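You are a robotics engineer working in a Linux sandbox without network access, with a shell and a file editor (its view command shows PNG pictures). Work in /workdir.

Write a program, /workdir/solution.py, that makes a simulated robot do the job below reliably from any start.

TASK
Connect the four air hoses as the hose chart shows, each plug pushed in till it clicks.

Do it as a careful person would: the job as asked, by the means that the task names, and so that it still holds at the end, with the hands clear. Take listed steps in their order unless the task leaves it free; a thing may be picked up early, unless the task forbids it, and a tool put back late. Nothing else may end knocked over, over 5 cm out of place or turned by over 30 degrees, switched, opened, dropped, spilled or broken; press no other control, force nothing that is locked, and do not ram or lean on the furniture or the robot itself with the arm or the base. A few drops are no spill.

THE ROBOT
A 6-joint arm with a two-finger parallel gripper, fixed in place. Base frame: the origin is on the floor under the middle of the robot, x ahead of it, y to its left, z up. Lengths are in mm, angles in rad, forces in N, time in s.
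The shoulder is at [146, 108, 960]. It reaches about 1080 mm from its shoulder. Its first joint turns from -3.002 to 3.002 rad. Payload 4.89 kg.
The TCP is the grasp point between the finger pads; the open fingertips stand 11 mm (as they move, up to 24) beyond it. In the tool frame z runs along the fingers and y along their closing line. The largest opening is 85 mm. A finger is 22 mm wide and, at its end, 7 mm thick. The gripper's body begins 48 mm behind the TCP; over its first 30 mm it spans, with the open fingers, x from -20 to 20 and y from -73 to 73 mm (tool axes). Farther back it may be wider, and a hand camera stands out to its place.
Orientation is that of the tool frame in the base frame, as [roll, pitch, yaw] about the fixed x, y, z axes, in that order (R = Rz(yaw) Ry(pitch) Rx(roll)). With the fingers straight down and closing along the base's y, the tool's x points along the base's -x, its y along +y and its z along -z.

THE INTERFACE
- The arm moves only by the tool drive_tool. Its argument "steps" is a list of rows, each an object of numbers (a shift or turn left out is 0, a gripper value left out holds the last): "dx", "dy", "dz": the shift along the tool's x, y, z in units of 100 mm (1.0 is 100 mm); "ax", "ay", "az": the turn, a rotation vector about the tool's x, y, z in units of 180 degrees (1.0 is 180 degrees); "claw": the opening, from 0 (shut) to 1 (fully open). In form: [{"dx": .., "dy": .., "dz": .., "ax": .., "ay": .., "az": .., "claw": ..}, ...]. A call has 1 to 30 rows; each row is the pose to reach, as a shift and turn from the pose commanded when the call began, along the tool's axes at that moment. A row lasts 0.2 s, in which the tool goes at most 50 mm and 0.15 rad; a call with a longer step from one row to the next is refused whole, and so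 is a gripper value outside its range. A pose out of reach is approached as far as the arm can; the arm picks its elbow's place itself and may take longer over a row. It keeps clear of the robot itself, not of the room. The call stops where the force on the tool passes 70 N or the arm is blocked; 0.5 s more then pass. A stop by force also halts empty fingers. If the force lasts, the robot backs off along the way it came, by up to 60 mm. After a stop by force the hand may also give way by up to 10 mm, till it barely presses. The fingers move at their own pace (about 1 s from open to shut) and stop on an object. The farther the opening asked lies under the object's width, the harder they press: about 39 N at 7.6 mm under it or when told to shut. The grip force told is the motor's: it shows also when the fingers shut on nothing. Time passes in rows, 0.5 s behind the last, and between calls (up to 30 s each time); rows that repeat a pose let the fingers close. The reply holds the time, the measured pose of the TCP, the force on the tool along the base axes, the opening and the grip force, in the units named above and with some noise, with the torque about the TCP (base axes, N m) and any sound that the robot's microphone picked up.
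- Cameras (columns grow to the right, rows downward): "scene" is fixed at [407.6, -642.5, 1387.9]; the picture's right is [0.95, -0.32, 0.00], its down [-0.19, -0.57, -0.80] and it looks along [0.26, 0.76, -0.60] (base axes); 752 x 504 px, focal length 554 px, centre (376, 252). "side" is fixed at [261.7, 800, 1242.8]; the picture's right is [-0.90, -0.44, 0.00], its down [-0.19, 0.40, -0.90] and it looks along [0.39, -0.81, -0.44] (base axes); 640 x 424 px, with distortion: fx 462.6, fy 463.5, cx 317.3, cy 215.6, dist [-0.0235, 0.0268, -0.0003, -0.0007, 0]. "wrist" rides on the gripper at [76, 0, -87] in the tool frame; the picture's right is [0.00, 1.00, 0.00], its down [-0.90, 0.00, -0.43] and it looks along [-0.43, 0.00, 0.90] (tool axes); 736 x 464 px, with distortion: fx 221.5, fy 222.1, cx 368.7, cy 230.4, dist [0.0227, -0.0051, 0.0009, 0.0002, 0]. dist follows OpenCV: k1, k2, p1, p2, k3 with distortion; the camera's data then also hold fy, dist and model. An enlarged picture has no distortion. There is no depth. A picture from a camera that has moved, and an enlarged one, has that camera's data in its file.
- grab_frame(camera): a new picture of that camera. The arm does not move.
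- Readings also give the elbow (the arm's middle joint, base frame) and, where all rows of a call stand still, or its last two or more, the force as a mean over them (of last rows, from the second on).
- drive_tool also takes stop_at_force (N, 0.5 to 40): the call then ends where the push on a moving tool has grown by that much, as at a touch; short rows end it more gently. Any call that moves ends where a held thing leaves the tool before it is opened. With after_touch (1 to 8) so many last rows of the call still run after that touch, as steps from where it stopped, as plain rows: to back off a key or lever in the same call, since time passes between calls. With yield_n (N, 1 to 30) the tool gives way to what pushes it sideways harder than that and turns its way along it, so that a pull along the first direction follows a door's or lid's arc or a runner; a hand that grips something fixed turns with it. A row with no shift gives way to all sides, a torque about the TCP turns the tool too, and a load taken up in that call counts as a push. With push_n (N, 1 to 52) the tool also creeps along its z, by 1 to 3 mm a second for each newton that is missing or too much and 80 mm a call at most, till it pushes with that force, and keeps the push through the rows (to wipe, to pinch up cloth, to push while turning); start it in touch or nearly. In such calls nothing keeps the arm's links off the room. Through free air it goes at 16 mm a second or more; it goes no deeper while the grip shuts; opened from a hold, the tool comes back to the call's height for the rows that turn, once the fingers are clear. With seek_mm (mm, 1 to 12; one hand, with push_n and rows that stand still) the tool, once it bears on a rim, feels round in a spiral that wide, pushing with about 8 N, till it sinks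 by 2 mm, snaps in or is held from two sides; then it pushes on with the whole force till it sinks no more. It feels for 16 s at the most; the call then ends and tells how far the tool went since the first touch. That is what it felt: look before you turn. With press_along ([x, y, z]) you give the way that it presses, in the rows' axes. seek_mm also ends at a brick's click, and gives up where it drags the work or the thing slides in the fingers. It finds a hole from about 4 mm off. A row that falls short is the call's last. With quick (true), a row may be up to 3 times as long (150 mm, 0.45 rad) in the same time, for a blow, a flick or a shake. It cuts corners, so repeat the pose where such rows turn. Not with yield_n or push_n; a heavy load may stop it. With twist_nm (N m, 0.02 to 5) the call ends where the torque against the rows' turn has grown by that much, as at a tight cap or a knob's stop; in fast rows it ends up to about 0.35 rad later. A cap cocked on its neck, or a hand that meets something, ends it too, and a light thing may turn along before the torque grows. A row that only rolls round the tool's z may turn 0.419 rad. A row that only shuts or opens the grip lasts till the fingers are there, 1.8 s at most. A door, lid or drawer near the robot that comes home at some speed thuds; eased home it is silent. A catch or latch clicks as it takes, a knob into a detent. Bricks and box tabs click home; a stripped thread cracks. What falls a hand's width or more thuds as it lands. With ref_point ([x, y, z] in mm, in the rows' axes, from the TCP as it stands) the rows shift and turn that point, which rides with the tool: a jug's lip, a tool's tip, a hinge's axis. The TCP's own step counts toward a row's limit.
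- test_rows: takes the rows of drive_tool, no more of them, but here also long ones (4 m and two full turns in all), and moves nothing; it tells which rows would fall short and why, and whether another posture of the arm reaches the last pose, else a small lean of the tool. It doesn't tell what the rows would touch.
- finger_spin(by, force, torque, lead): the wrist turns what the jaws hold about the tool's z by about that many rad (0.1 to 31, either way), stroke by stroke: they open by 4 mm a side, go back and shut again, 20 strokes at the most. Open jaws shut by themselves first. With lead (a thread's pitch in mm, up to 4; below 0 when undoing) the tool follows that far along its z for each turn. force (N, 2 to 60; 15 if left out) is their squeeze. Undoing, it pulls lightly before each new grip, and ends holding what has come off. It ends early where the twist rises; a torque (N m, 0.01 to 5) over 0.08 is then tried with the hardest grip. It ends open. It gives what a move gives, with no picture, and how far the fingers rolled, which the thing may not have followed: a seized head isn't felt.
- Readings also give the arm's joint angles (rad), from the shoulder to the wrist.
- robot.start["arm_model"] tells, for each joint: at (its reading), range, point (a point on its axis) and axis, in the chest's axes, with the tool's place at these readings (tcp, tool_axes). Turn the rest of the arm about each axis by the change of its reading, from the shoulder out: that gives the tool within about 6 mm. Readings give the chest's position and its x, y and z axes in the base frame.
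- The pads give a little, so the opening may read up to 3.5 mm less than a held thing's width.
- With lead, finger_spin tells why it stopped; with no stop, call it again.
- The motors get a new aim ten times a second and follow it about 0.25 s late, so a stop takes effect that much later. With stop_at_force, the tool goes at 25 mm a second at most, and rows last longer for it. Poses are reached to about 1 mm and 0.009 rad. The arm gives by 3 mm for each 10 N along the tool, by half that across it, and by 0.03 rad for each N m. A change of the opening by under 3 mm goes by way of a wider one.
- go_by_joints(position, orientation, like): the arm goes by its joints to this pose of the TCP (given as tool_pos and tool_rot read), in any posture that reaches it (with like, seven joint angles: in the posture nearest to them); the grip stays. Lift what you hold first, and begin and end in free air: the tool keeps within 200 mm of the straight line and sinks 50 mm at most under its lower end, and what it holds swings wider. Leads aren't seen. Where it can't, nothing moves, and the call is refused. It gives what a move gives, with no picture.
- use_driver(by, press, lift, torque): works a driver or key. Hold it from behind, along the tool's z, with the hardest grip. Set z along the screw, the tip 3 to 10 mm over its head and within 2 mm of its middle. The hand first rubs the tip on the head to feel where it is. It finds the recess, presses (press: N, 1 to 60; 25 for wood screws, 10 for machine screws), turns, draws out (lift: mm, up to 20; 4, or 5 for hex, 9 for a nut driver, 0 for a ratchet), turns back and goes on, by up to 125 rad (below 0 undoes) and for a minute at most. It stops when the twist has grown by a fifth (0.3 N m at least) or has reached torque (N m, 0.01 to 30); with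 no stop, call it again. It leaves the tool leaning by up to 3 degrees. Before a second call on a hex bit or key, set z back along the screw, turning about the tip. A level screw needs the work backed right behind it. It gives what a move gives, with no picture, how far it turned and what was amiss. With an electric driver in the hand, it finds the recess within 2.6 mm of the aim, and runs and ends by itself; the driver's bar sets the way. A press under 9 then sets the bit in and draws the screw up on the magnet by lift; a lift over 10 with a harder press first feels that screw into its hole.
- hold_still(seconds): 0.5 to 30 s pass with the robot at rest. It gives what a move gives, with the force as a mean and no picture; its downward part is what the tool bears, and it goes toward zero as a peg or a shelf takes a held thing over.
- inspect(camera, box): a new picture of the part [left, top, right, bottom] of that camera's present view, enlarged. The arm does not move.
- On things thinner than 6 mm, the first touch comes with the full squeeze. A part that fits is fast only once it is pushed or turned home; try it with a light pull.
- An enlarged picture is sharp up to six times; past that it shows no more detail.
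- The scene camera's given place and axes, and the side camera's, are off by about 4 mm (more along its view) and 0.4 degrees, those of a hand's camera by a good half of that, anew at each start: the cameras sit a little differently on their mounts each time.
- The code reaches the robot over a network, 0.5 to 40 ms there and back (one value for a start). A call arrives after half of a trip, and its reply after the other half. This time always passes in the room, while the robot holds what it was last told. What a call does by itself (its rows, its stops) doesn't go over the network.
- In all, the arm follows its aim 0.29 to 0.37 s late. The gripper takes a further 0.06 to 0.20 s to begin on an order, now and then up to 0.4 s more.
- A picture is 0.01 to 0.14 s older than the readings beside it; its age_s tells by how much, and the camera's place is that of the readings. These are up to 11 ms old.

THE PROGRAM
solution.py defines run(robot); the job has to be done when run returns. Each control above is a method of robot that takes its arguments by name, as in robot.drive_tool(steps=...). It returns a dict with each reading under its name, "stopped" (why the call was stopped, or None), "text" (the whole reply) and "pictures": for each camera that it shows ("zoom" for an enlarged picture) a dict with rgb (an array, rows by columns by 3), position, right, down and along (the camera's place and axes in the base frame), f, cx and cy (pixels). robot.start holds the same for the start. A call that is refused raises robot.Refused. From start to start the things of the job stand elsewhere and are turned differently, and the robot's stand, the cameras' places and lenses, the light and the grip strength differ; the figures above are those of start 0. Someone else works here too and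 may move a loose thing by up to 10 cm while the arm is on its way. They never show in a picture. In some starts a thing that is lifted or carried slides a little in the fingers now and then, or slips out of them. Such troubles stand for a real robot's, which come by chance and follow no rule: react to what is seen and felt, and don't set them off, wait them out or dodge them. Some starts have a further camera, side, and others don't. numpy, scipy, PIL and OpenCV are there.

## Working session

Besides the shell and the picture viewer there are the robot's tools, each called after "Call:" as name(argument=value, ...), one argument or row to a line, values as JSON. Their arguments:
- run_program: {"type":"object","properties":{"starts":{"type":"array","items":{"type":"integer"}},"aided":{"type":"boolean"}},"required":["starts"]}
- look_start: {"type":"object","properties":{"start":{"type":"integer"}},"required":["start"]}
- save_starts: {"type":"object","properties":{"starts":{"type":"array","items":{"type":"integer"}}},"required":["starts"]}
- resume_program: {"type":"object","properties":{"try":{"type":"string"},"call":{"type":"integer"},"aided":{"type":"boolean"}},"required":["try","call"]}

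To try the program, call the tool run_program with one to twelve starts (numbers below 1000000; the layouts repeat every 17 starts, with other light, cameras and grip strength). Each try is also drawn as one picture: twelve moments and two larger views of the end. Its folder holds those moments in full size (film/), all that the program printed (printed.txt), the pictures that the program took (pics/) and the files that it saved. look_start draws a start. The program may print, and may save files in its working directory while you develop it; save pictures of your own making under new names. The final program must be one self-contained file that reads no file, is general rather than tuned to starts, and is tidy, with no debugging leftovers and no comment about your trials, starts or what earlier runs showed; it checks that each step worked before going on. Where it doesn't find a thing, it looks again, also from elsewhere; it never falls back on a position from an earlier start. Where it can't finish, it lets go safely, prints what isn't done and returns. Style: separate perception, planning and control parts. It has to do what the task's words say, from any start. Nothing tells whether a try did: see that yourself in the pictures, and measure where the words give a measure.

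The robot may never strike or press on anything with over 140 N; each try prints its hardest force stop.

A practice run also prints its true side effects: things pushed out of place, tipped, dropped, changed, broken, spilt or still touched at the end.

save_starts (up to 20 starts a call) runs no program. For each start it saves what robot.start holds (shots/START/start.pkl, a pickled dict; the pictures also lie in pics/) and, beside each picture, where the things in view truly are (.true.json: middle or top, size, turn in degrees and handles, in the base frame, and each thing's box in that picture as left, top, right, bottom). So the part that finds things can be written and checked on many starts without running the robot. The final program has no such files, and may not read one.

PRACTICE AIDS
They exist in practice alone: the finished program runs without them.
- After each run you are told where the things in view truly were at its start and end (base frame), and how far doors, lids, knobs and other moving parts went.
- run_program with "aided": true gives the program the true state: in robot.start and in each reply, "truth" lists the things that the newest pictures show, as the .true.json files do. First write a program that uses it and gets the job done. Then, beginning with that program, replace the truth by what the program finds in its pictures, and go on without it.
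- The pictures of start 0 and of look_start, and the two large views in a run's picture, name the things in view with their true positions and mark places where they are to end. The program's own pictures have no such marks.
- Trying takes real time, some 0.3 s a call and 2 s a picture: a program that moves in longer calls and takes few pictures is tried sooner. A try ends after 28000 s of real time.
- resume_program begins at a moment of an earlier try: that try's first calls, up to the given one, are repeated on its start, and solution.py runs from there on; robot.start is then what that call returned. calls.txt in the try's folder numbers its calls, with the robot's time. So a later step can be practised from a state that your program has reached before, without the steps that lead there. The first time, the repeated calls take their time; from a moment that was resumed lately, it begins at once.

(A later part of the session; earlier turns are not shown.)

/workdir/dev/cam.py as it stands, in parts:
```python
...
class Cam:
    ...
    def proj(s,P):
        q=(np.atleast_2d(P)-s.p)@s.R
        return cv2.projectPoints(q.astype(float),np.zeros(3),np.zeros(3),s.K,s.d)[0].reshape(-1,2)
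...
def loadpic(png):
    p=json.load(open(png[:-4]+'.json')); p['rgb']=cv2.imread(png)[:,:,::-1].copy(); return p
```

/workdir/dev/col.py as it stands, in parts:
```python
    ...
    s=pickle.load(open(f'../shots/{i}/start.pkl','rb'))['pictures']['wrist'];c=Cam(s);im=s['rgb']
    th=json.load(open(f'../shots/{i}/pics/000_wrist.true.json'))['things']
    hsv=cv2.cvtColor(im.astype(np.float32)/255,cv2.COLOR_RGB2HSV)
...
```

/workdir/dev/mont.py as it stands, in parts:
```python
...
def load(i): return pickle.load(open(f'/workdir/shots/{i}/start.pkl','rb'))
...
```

```bash
cd /workdir; ls; ls dev runs; cat runs/010_start7/solution.py
```

```text
dev
pics
runs
shots
solution.py
start0
dev:
base0.py
base1.py
cam.py
col.py
exp_latch.py
m_scene0.jpg
m_scene1.jpg
m_scene2.jpg
m_wrist0.jpg
m_wrist1.jpg
m_wrist2.jpg
mont.py
s.jpg
s2.jpg
sheet.py
t2.py
t_sock.py
tops.py
tr.py
tr2.py

runs:
002_start0
003_start0
005_start0
005_start16
005_start2
005_start7
005_start8
005_start9
006_start0
007_start0
008_start0
008_start13
008_start3
008_start7
009_start0
010_start11
010_start13
010_start2
010_start4
010_start7
010_start8
import numpy as np, cv2
from scipy.spatial.transform import Rotation as Rot
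np.set_printoptions(precision=2,suppress=True,linewidth=150)
UP=np.array([0,0,1.])
def frame(yaw=0,tilt=0):
    return (Rot.from_euler('z',yaw,degrees=True)*Rot.from_euler('y',-tilt,degrees=True)).as_matrix()@np.diag([-1.,1,-1])
class View:
    def __init__(s,p):
        s.p=np.array(p['position'],float); R=np.array([p['right'],p['down'],p['along']],float).T
        u,_,v=np.linalg.svd(R); s.R=u@v
        s.K=np.array([[p['f'],0,p['cx']],[0,p.get('fy',p['f']),p['cy']],[0,0,1.]]); s.d=np.array(p.get('dist',[0]*5),float)
        s.rgb=p['rgb']; s.hsv=cv2.cvtColor(s.rgb.astype(np.float32)/255,cv2.COLOR_RGB2HSV)
    def ray(s,uv):
        n=cv2.undistortPoints(np.array(uv,float).reshape(-1,1,2),s.K,s.d).reshape(-1,2)
        r=np.c_[n,np.ones(len(n))]@s.R.T; return r/np.linalg.norm(r,axis=1,keepdims=True)
def tri(obs):
    A=np.zeros((3,3));b=np.zeros(3)
    for c,uv in obs:
        r=c.ray(uv)[0];M=np.eye(3)-np.outer(r,r);A+=M;b+=M@c.p
    return np.linalg.solve(A,b)
def manifold(v):
    h=v.hsv; m=((h[...,0]>221)&(h[...,0]<250)&(h[...,1]>.55)&(h[...,2]>.25)).astype(np.uint8)
    m=cv2.morphologyEx(m,cv2.MORPH_OPEN,np.ones((3,3)));m=cv2.morphologyEx(m,cv2.MORPH_CLOSE,np.ones((7,7)))
    n,l,st,c=cv2.connectedComponentsWithStats(m); k=1+np.argmax(st[1:,4]); return c[k]
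class Arm:
    def __init__(s,robot):
        s.r=robot; s.take(robot.start)
    def take(s,o,tag='',p=None,R=None):
        s.o=o; s.p=np.array(o['tool_pos'],float); s.R=Rot.from_euler('xyz',o['tool_rot']).as_matrix()
        LOG.write(f"{tag} {o[chr(116)+chr(105)+chr(109)+chr(101)+chr(95)+chr(115)]} {s.p} {o[FK]} {o[GK]} {o[SK]} {o.get(HK)}\n"); LOG.flush()
    def hold(s,t=0.5):
        s.take(s.r.hold_still(seconds=t),'hold')
    def go(s,p,R,claw=None,step=40,rest=1,**kw):
        p=np.array(p,float)
        d=s.R.T@(p-s.p); w=Rot.from_matrix(s.R.T@R).as_rotvec()
        n=int(max(1,np.ceil(np.linalg.norm(d)/step),np.ceil(np.linalg.norm(w)/0.12)))
        rows=[]
        for k in list(range(1,n+1))+[n]*rest:
            a=d*k/n/100;b=w*k/n/np.pi
            row=dict(dx=a[0],dy=a[1],dz=a[2],ax=b[0],ay=b[1],az=b[2])
            if claw is not None: row['claw']=claw
            rows.append({k:float(v) for k,v in row.items()})
        o=s.r.drive_tool(steps=rows,**kw); s.take(o,'go',p,R)
        return o
    def shift(s,d,n=1,rest=1,claw=None,**kw):
        d=s.R.T@np.array(d,float)
        rows=[dict(zip(('dx','dy','dz'),map(float,d*k/n/100))) for k in list(range(1,n+1))+[n]*rest]
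        if claw is not None:
            for r in rows:r['claw']=claw
        o=s.r.drive_tool(steps=rows,**kw); s.take(o,'shift'); return o
    def look(s,box=None):
        return View(s.r.grab_frame(camera='wrist')['pictures']['wrist'] if box is None else s.r.inspect(camera='wrist',box=box)['pictures']['zoom'])
FK,GK,SK,HK='force','finger_gap','stopped','heard'
LOG=open('log.txt','w')
from scipy import ndimage as ndi
from scipy.optimize import least_squares
def bores(v):
    h=v.hsv; brass=(h[...,0]>25)&(h[...,0]<58)&(h[...,1]>.33)&(h[...,2]>.2)
    red=cv2.GaussianBlur(v.rgb[...,0].astype(np.float32),(0,0),.8)
    top=cv2.morphologyEx(red,cv2.MORPH_CLOSE,cv2.getStructuringElement(cv2.MORPH_ELLIPSE,(41,41)))
    lab,n=ndi.label(red<.58*top); out=[]
    for k,sl in enumerate(ndi.find_objects(lab),1):
        if min(sl[0].start,sl[1].start)<10 or sl[0].stop>lab.shape[0]-10 or sl[1].stop>lab.shape[1]-10: continue
        sl=tuple(slice(s.start-10,s.stop+10) for s in sl); m=ndi.binary_fill_holes(lab[sl]==k); A=m.sum()
        if not 25<A<1500: continue
        d=ndi.distance_transform_edt(~m); r=np.sqrt(A/np.pi); ring=(d>1+.2*r)&(d<=2+.45*r)
        if brass[sl][ring].mean()<.75: continue
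        ev=np.linalg.eigvalsh(np.cov(np.argwhere(m).T))
        if A<.93*4*np.pi*np.sqrt(ev.prod()) or ev[0]<.12*ev[1]: continue
        lo=np.percentile(red[sl][m],30); hi=np.median(red[sl][(d>1)&(d<=3)])
        w=np.clip(((hi-red[sl])/(hi-lo)-.3)/.4,0,1)*(d<=2); w[ndi.binary_erosion(m,iterations=2)]=1
        out.append(np.array(ndi.center_of_mass(w))[::-1]+[sl[1].start,sl[0].start])
    return out
def sockets(vs,z):
    obs=[]
    for v in vs:
        for c in bores(v):
            r=v.ray(c)[0]; obs.append((v,c,v.p+r*(z-v.p[2])/r[2]))
    obs.sort(key=lambda o:-o[2][1]); groups=[]
    for o in obs:
        if groups and np.linalg.norm(groups[-1][-1][2]-o[2])<20: groups[-1].append(o)
        else: groups.append([o])
    print([len(g) for g in groups],end=' ')
    groups=[g for g in groups if len(g)>1]
    P0=np.array([tri([(o[0],o[1]) for o in g]) for g in groups])
    def res(x):
        dR=Rot.from_rotvec(x[3:6]*1e-3).as_matrix(); r=[]
        for g,P in zip(groups,x[6:].reshape(-1,3)):
            for v,c,_ in g:
                q=(P-v.p-v.R@x[:3])@(v.R@dR); r+=list((v.K[0,0]*q[:2]/q[2]+v.K[:2,2]-c)/.25)
        return np.r_[r,x[:3]/2.5,x[3:6]/4.5]
    s=least_squares(res,np.r_[np.zeros(6),P0.ravel()],loss='soft_l1')
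    P=s.x[6:].reshape(-1,3); LOG.write(f'{s.x[:6]} {res(s.x).std()}\n{P}\n'); return P

import json
def run(robot):
    a=Arm(robot); REC=[]; n=[0]
    def look(box,tag):
        o=robot.inspect(camera='wrist',box=box); REC.append(dict(tag=tag,n=n[0],truth=o.get('truth',[]),p=list(a.p),R=a.R.tolist(),gap=a.o['finger_gap'])); n[0]+=1
        json.dump(REC,open('rec.json','w')); return o
    obs=[]
    for y in (-20,300):
        a.go([580,y,1000],frame(0,28)); v=View(look([0,0,736,464],'over')['pictures']['zoom']); obs.append((v,manifold(v)))
    M=tri(obs); vs=[]
    for dy,yaw,tilt,back,up in ((290,22,32,70,45),(255,-12,10,65,55),(105,18,32,80,45),(0,0,10,70,55),(-105,-18,32,80,45),(-255,12,10,65,55),(-290,-22,32,70,45)):
        a.go(M+[-35-back,dy,up],frame(yaw,tilt),rest=2); vs.append(View(look([178,90,558,300],'sock')['pictures']['zoom']))
    S=sockets(vs,M[2]-15); assert len(S)==8
    chart=dict(blue=(2,0),yellow=(3,1),red=(4,6),green=(5,7)); T=12; C=S.mean(0); flip=[1]
    def scan():
        th={}; flip[0]*=-1
        for k,y in list(enumerate((-375,-225,-75,75,225,375)))[::flip[0]]:
            depth,tilt=((125,-7),(255,14))[k%2]; R=frame(0,tilt)
            a.go(C+[-depth,y,255]-R@[76,0,-87],R,claw=1,step=48,rest=1)
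            for t in look([138,0,598,290],'scan').get('truth',[]):
                if 'plug' in t['name']: th[tuple(t['centre'])]=t
        return list(th.values())
    def loose(th,col):
        return sorted([t for t in th if t['name']==col+' hose plug' and np.linalg.norm(S-[15,0,0]-t['centre'],axis=1).min()>10],key=lambda t:-t['centre'][1])
    def grab(t):
        c=np.array(t['centre']); yaw=(t['yaw']+90+180)%360-180; u=np.array([np.cos(np.radians(yaw)),np.sin(np.radians(yaw)),0]); R=frame(yaw,T)
        g=c-5.5*u+19.5*UP
        a.go(g+[0,0,70],R,claw=0.33); look([288,150,448,250],'hover')
        a.go(g+[0,0,20],R); a.go(g,R,step=5,stop_at_force=6)
        a.shift([0,0,0],rest=0,claw=0.)
        look([306,226,430,304],'grip'); off=a.R.T@(c+.5*UP-a.p); off[1]=0
        gap=a.o['finger_gap']
        if not 15<gap<18.5: print('badgrip',t['name'][0],gap,end='; '); a.shift([0,0,0],rest=0,claw=.33); a.shift([0,0,60],n=2); return None
        return off
    def park(t,y):
        off=grab(t)
        if off is None: return
        R0=frame(0,T); g=np.array([C[0]-135,C[1]+y,749.5])-R0@off
        a.shift([0,0,22]); a.go(g+[0,0,22],R0,step=20); a.go(g,R0,step=8); a.shift([0,0,0],rest=0,claw=.33); a.shift([0,0,60],n=2); print('park',t['name'][0],y,end='; ')
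    th=scan()
    for col,sg,lim,y0 in (('blue',1,235,260),('green',-1,235,260),('red',-1,10,40)):
        for it in range(3):
            ps=loose(th,col)[::-sg]
            if len(ps)<2: break
            yi,yo=[sg*(t['centre'][1]-C[1]) for t in ps]
            if yi>=lim: break
            if yo<y0+80: park(ps[1],sg*(y0+135))
            else: park(ps[0],sg*y0)
            th=scan()
    for col in ('yellow','red','blue','green'):
        todo=list(chart[col])
        for attempt in range(3):
            if not todo: break
            ps=loose(th,col)
            if not ps: print('none',col); break
            k=todo[0]; t=ps[-1] if col in('blue','yellow') else ps[0]
            LOG.write(f'== {col} {k} {t}\n')
            off=grab(t)
            if off is not None:
                R0=frame(0,T); seat=S[k]-[15,0,0]-R0@off; up=28 if col in('blue','green') else 5
                a.go([*a.p[:2],seat[2]+up],a.R,step=20)
                a.go(seat+[-55,0,up],R0,step=20); a.go(seat+[-50,0,0],R0,step=20); look([306,226,430,304],'hand')
                a.go(seat+[-19,0,0],R0,step=15); look([306,226,430,304],'near')
                a.shift(seat+[10,0,0]-a.p,n=14,rest=2,stop_at_force=22)
                ok=a.p[0]>seat[0]-6
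                print(col[0],k,a.o.get('heard'),'' if ok else np.round(a.p-seat,1),end='; ')
                if not ok: a.shift([-60,0,0],n=2); a.shift([0,0,-32],n=2)
                else: todo.remove(k); look([306,226,430,304],'seat')
                a.shift([0,0,0],rest=0,claw=.33); a.shift([-8,0,60],n=2)
            th=scan()
    for k in range(8):
        a.go(S[k]+[5,0,140],frame(0,0),claw=1); look([288,130,448,230],'final')
```

```bash
cd /workdir; cat dev/cam.py dev/sheet.py dev/tops.py; nproc; free -g; python3 -c "import numpy, scipy, cv2; print(numpy.__version__, scipy.__version__, cv2.__version__)"
```

```text
import numpy as np,cv2,json,pickle,glob
class Cam:
    def __init__(s,p):
        s.p=np.array(p['position'],float); s.R=np.array([p['right'],p['down'],p['along']],float).T
        u,_,v=np.linalg.svd(s.R); s.R=u@v
        s.K=np.array([[p['f'],0,p['cx']],[0,p.get('fy',p['f']),p['cy']],[0,0,1.]]); s.d=np.array(p.get('dist',[0]*5),float)
        s.rgb=p.get('rgb')
    def ray(s,uv):
        n=cv2.undistortPoints(np.array(uv,float).reshape(-1,1,2),s.K,s.d).reshape(-1,2)
        r=np.c_[n,np.ones(len(n))]@s.R.T; return r/np.linalg.norm(r,axis=1,keepdims=True)
    def proj(s,P):
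        q=(np.atleast_2d(P)-s.p)@s.R
        return cv2.projectPoints(q.astype(float),np.zeros(3),np.zeros(3),s.K,s.d)[0].reshape(-1,2)
def tri(obs):
    A=np.zeros((3,3));b=np.zeros(3)
    for c,uv in obs:
        r=c.ray(uv)[0];M=np.eye(3)-np.outer(r,r);A+=M;b+=M@c.p
    return np.linalg.solve(A,b)
def loadpic(png):
    p=json.load(open(png[:-4]+'.json')); p['rgb']=cv2.imread(png)[:,:,::-1].copy(); return p
import sys,cv2,numpy as np
# sheet.py out cols width files...
out,cols,W=sys.argv[1],int(sys.argv[2]),int(sys.argv[3])
ims=[]
for f in sys.argv[4:]:
    im=cv2.imread(f); h=int(im.shape[0]*W/im.shape[1]); im=cv2.resize(im,(W,h),interpolation=cv2.INTER_AREA)
    cv2.putText(im,f.split('/')[-1][:-4],(5,16),0,0.5,(0,255,255),1); ims.append(im)
rows=[]
for k in range(0,len(ims),cols):
    r=ims[k:k+cols]; H=max(i.shape[0] for i in r)
    r=[np.vstack([i,np.zeros((H-i.shape[0],W,3),np.uint8)]) for i in r]
    while len(r)<cols: r.append(r[0]*0)
    rows.append(np.hstack(r))
cv2.imwrite(out,np.vstack(rows))
import sys,glob
sys.path.insert(0,'/workdir/dev')
from cam import *
rows=[]
for run in sys.argv[1:]:
    fs=sorted(glob.glob(run+'/pics/*wrist.png'))[3:]
    ims=[]
    cs=[Cam(loadpic(f)) for f in fs]; x0=np.median([c.p[0] for c in cs])+191; y0=cs[-1].p[1]
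    for f,c in zip(fs,cs):
        X,Y=np.meshgrid(np.arange(x0+30,x0-330,-2.),np.arange(y0+410,y0-410,-2.),indexing='ij')
        uv=c.proj(np.c_[X.ravel(),Y.ravel(),np.full(X.size,755.)]).astype(np.float32).reshape(*X.shape,2)
        im=cv2.remap(c.rgb[...,::-1],uv[...,0],uv[...,1],cv2.INTER_LINEAR); cv2.putText(im,run.split('/')[-1]+' '+f.split('/')[-1][:3],(3,172),0,.4,(255,255,255),1); ims.append(im)
    while len(ims)%4: ims.append(ims[0]*0)
    rows+=[np.hstack(ims[k:k+4]) for k in range(0,len(ims),4)]
cv2.imwrite('/workdir/dev/s.jpg',np.vstack(rows))
2
               total        used        free      shared  buff/cache   available
Mem:               3           0           3           0           0           3
Swap:              0           0           0
2.3.5 1.16.1 4.12.0
```

```bash
cd /workdir; python3 - <<'E'
import json,glob
for s in (7,13,8,4,11):
    r=json.load(open(f'runs/010_start{s}/rec.json')); fs=sorted(glob.glob(f'runs/010_start{s}/pics/*zoom.png'))
    print(s,len(r),len(fs),' '.join(f"{f.split('/')[-1][:3]}{x['tag'][:2]}" for x,f in zip(r,fs) if x['tag'] not in('over','sock','final','scan')))
print(r[12]['truth'][:3])
E
fs=$(ls runs/010_start11/pics/*zoom.png | sed -n 10,15p); python3 dev/sheet.py dev/s.jpg 3 640 $fs
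```

```text
7 143 143 038ho 042gr 066ho 070gr 093ho 097gr 120ho 124gr 146ho 150gr 155ha 157ne 160se 177ho 182gr 186ha 188ne 191se 208ho 213gr 217ha 219ne 221se 239ho 243gr 247ha 249ne 252se 269ho 273gr 278ha 280ne 282se 299ho 303gr 308ha 310ne 312se 329ho 333gr 337ha 340ne 342se 359ho 363gr 367ha 369ne 371se
13 169 169 038ho 042gr 065ho 070gr 093ho 097gr 120ho 124gr 146ho 151gr 172ho 177gr 194ho 199gr 216ho 220gr 238ho 242gr 259ho 264gr 281ho 285gr 290ha 292ne 294se 311ho 315gr 320ha 322ne 324se 341ho 345gr 350ha 352ne 354se 371ho 375gr 379ha 381ne 383se 400ho 404gr 409ha 411ne 413se 430ho 434gr 438ha 440ne 442se
8 118 118 038ho 043gr 048ha 050ne 053se 072ho 076gr 081ha 083ne 086se 104ho 109gr 114ha 116ne 119se 137ho 142gr 146ha 149ne 151se 169ho 173gr 178ha 180ne 182se 200ho 204gr 209ha 211ne 232ho 236gr 254ho 258gr 263ha 265ne 267se 284ho 288gr 293ha 295ne 297se
4 137 137 037ho 042gr 065ho 069gr 092ho 097gr 102ha 104ne 126ho 131gr 135ha 138ne 140se 158ho 163gr 167ha 169ne 172se 189ho 194gr 198ha 200ne 203se 220ho 224gr 229ha 231ne 233se 250ho 255gr 259ha 261ne 263se 281ho 285gr 289ha 292ne 294se 311ho 315gr 320ha 322ne 324se 341ho 345gr 349ha 351ne 354se
11 161 161 038ho 043gr 066ho 070gr 094ho 098gr 121ho 125gr 147ho 152gr 156ha 158ne 179ho 184gr 188ha 190ne 193se 210ho 215gr 219ha 221ne 223se 241ho 245gr 250ha 252ne 272ho 276gr 281ha 283ne 303ho 307gr 312ha 314ne 334ho 338gr 343ha 345ne 347se 364ho 368gr 372ha 375ne 377se 393ho 398gr 402ha 404ne 406se 423ho 427gr 431ha 433ne 436se
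[{'name': 'blue air hose', 'centre': [675.0, 442.0, 744.0], 'corners': [[610.0, 435.0, 743.0], [721.0, 347.0, 748.0], [780.0, 452.0, 748.0], [647.0, 500.0, 743.0]], 'top_z': 748.0}, {'name': 'blue hose plug', 'centre': [803.0, 439.0, 748.0], 'size': [17.0, 17.0, 58.0], 'yaw': -119.0, 'tilt': 90, 'foot_top_z': [740.0, 757.0]}, {'name': 'blue hose plug', 'centre': [745.0, 334.0, 748.0], 'size': [17.0, 17.0, 58.0], 'yaw': -119.0, 'tilt': 90, 'foot_top_z': [740.0, 757.0]}]
```

View /workdir/dev/s.jpg

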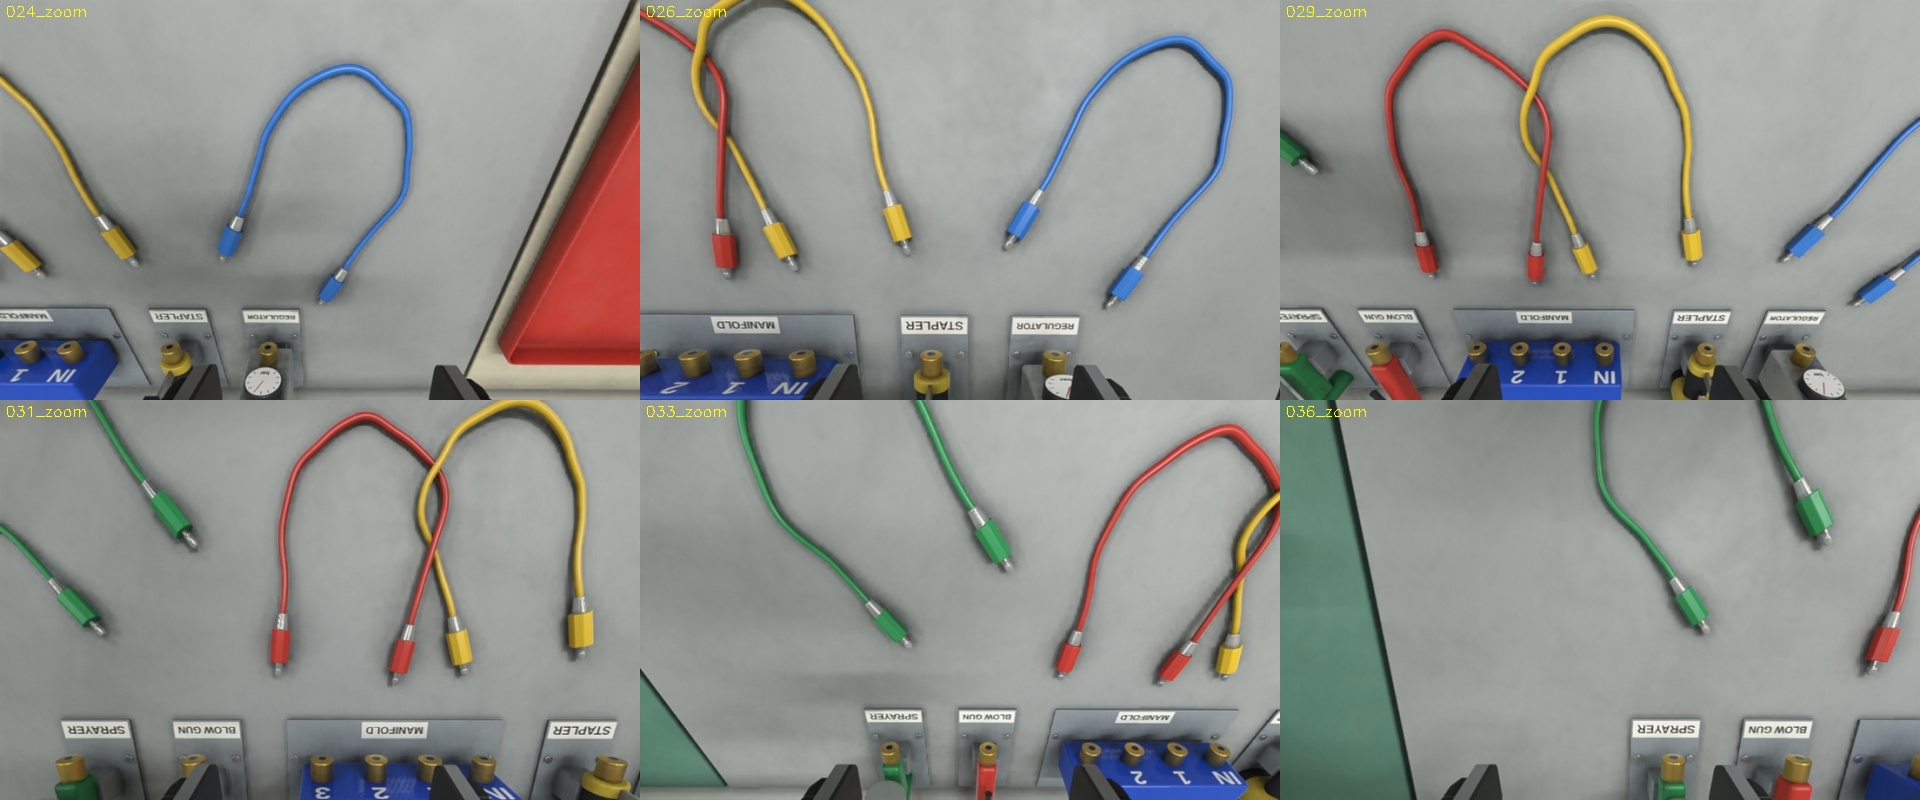

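```bash
cd /workdir; cat > dev/mos.py <<'E'
import sys,glob
sys.path.insert(0,'/workdir/dev')
from cam import *
run=sys.argv[1]; r=json.load(open(run+'/rec.json')); fs=sorted(glob.glob(run+'/pics/*zoom.png'))
sc=[f for x,f in zip(r,fs) if x['tag']=='scan']; ims=[]
for k in range(0,len(sc),6):
    cs=sorted([Cam(loadpic(f)) for f in sc[k:k+6]],key=lambda c:c.p[1]); x0=np.mean([c.p[0] for c in cs])+190; y0=np.mean([c.p[1] for c in cs])
    X,Y=np.meshgrid(np.arange(x0+20,x0-330,-1.5),np.arange(y0+470,y0-470,-1.5),indexing='ij'); out=np.zeros(X.shape+(3,),np.uint8); best=np.full(X.shape,1e9)
    for c in cs:
        uv=c.proj(np.c_[X.ravel(),Y.ravel(),np.full(X.size,750.)]).astype(np.float32).reshape(*X.shape,2)
        im=cv2.remap(c.rgb[...,::-1],uv[...,0],uv[...,1],cv2.INTER_LINEAR); d=np.abs(Y-c.p[1])+1e4*((uv[...,1]<0)|(uv[...,1]>425)); m=d<best; out[m]=im[m]; best[m]=d[m]
    cv2.putText(out,sc[k].split('/')[-1][:3],(3,225),0,.6,(255,255,255),2); ims.append(out)
while len(ims)%3: ims.append(ims[0]*0)
cv2.imwrite('/workdir/dev/s.jpg',np.vstack([np.hstack(ims[k:k+3]) for k in range(0,len(ims),3)]))
E
python3 dev/mos.py runs/010_start11; cp dev/s.jpg dev/s2.jpg; python3 dev/mos.py runs/010_start13
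```

```text
(no output)
```

View /workdir/dev/s2.jpg

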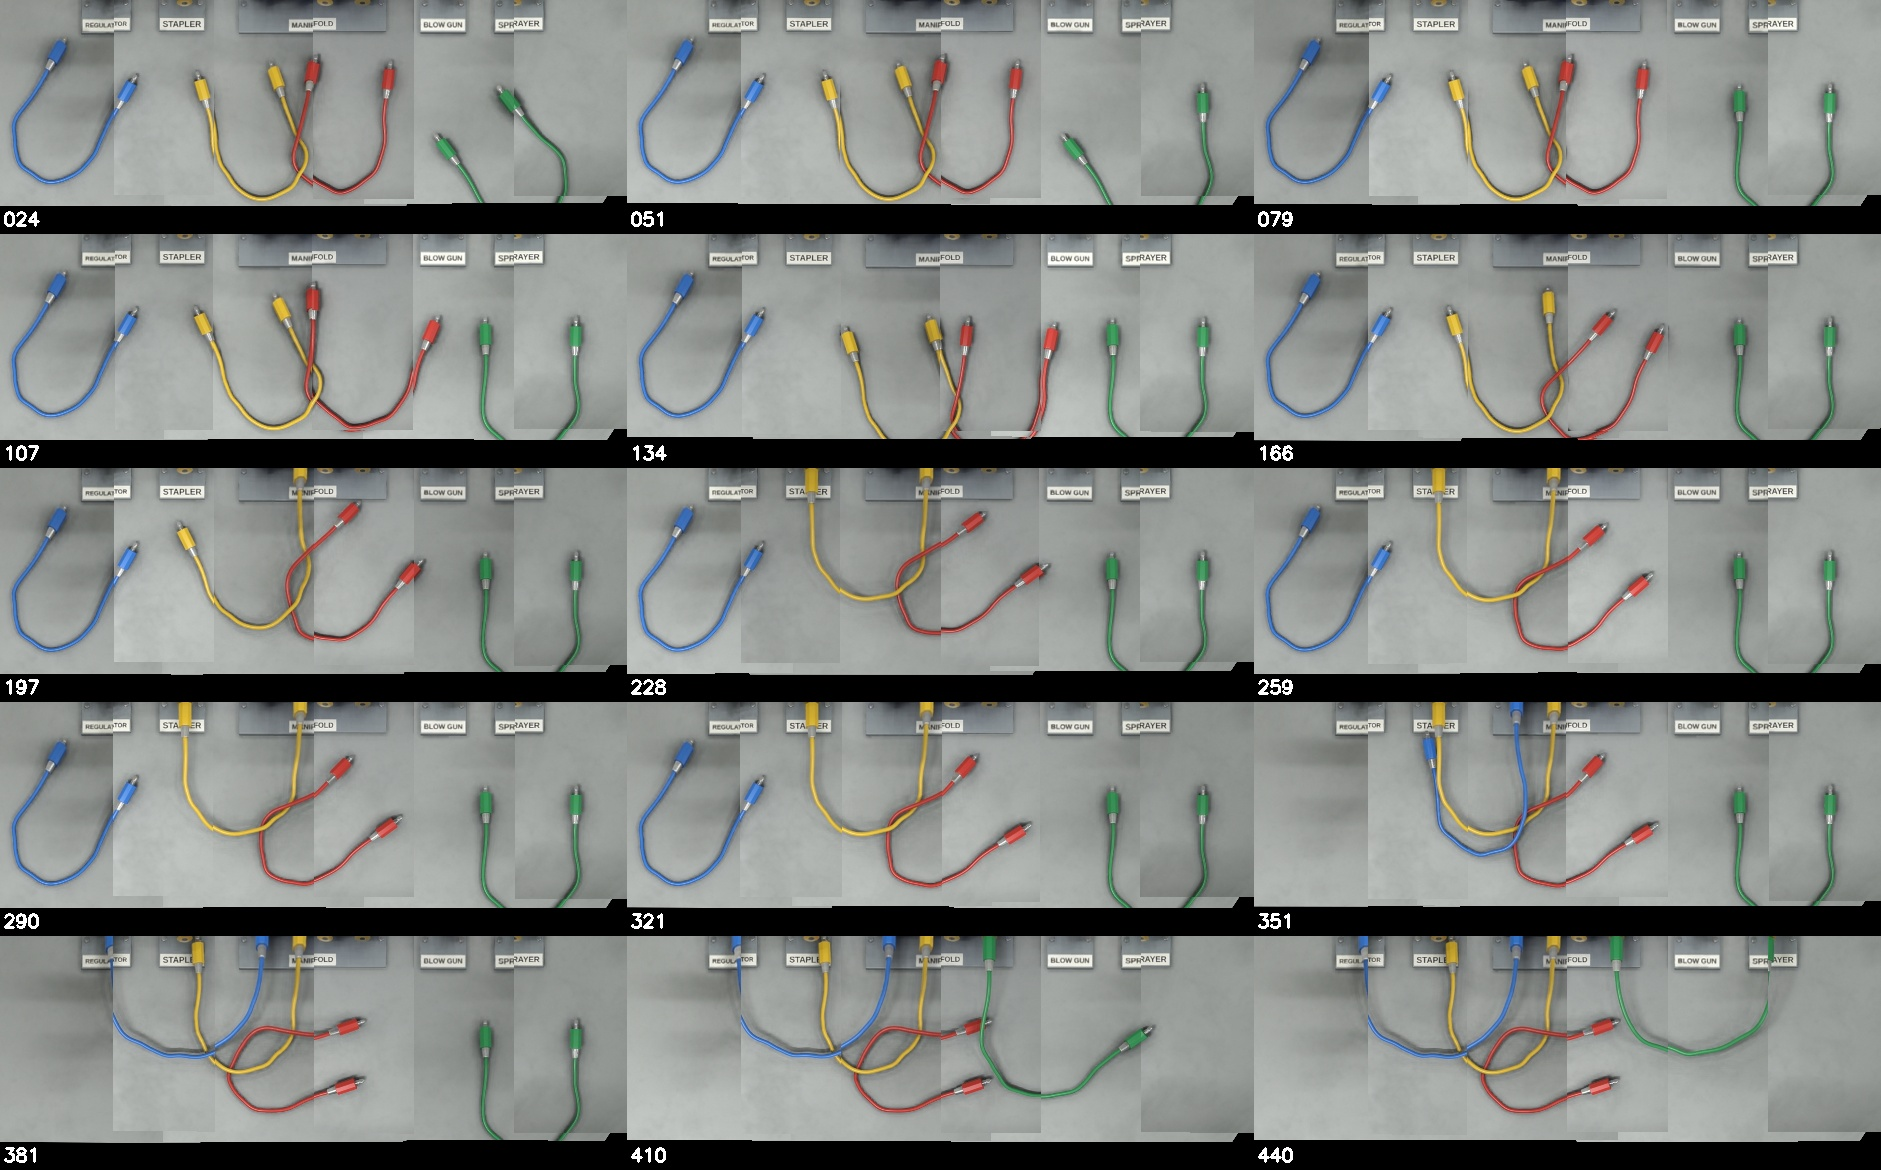

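View /workdir/dev/s.jpg

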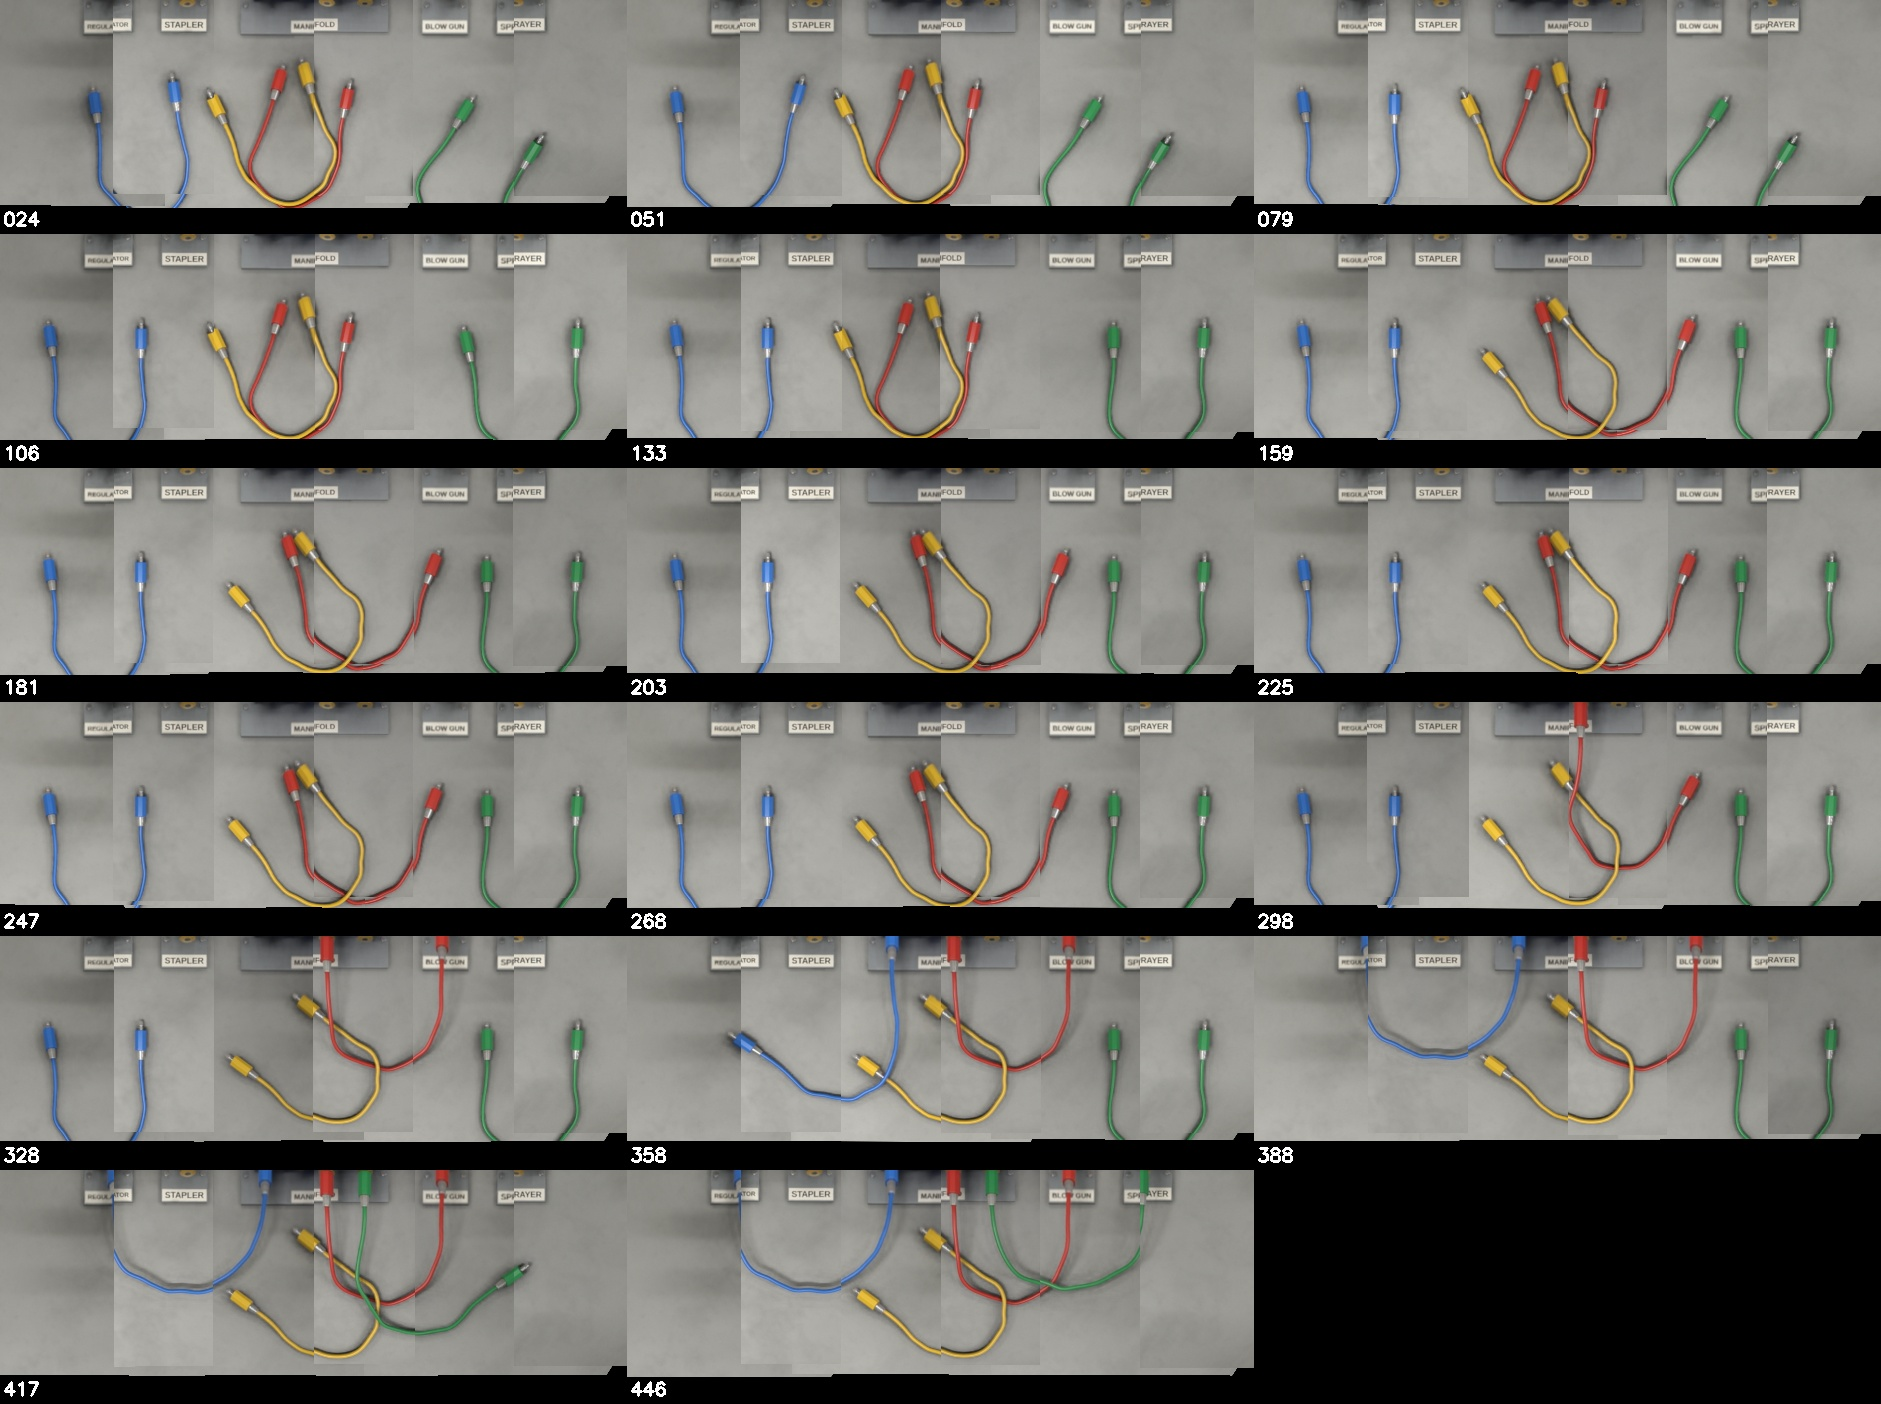

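```bash
cd /workdir; ls shots shots/0 shots/0/pics; cat > dev/lay.py <<'E'
import sys,glob
sys.path.insert(0,'/workdir/dev')
from cam import *
ims=[]
for s in range(17):
    f=glob.glob(f'shots/{s}/pics/*scene.png')[0]; c=Cam(loadpic(f)); t=json.load(open(f[:-4]+'.true.json'))
    t=t['things'] if isinstance(t,dict) else t
    P=np.array([x.get('centre',x.get('middle')) for x in t if 'plug' in x['name']]); x0=P[:,0].mean()+130; y0=P[:,1].mean()
    X,Y=np.meshgrid(np.arange(x0+20,x0-370,-1.6),np.arange(y0+500,y0-500,-1.6),indexing='ij')
    uv=c.proj(np.c_[X.ravel(),Y.ravel(),np.full(X.size,746.)]).astype(np.float32).reshape(*X.shape,2)
    im=cv2.remap(c.rgb[...,::-1],uv[...,0],uv[...,1],cv2.INTER_CUBIC)[:243,:625].copy(); cv2.putText(im,str(s),(3,235),0,.7,(0,0,0),2); ims.append(im)
ims.append(ims[0]*0)
cv2.imwrite('/workdir/dev/s.jpg',np.vstack([np.hstack(ims[k:k+3]) for k in range(0,len(ims),3)]))
E
python3 dev/lay.py
```

```text
shots:
0
1
10
1000
1001
1002
11
12
123456
13
14
15
16
17
18
19
2
20
3
34
4
5
50003
50004
50005
51
6
7
777777
777778
8
9
900000
900001
900002

shots/0:
pics
start.pkl

shots/0/pics:
000_scene.json
000_scene.png
000_scene.true.json
000_side.json
000_side.png
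000_side.true.json
000_wrist.json
000_wrist.png
000_wrist.true.json
```

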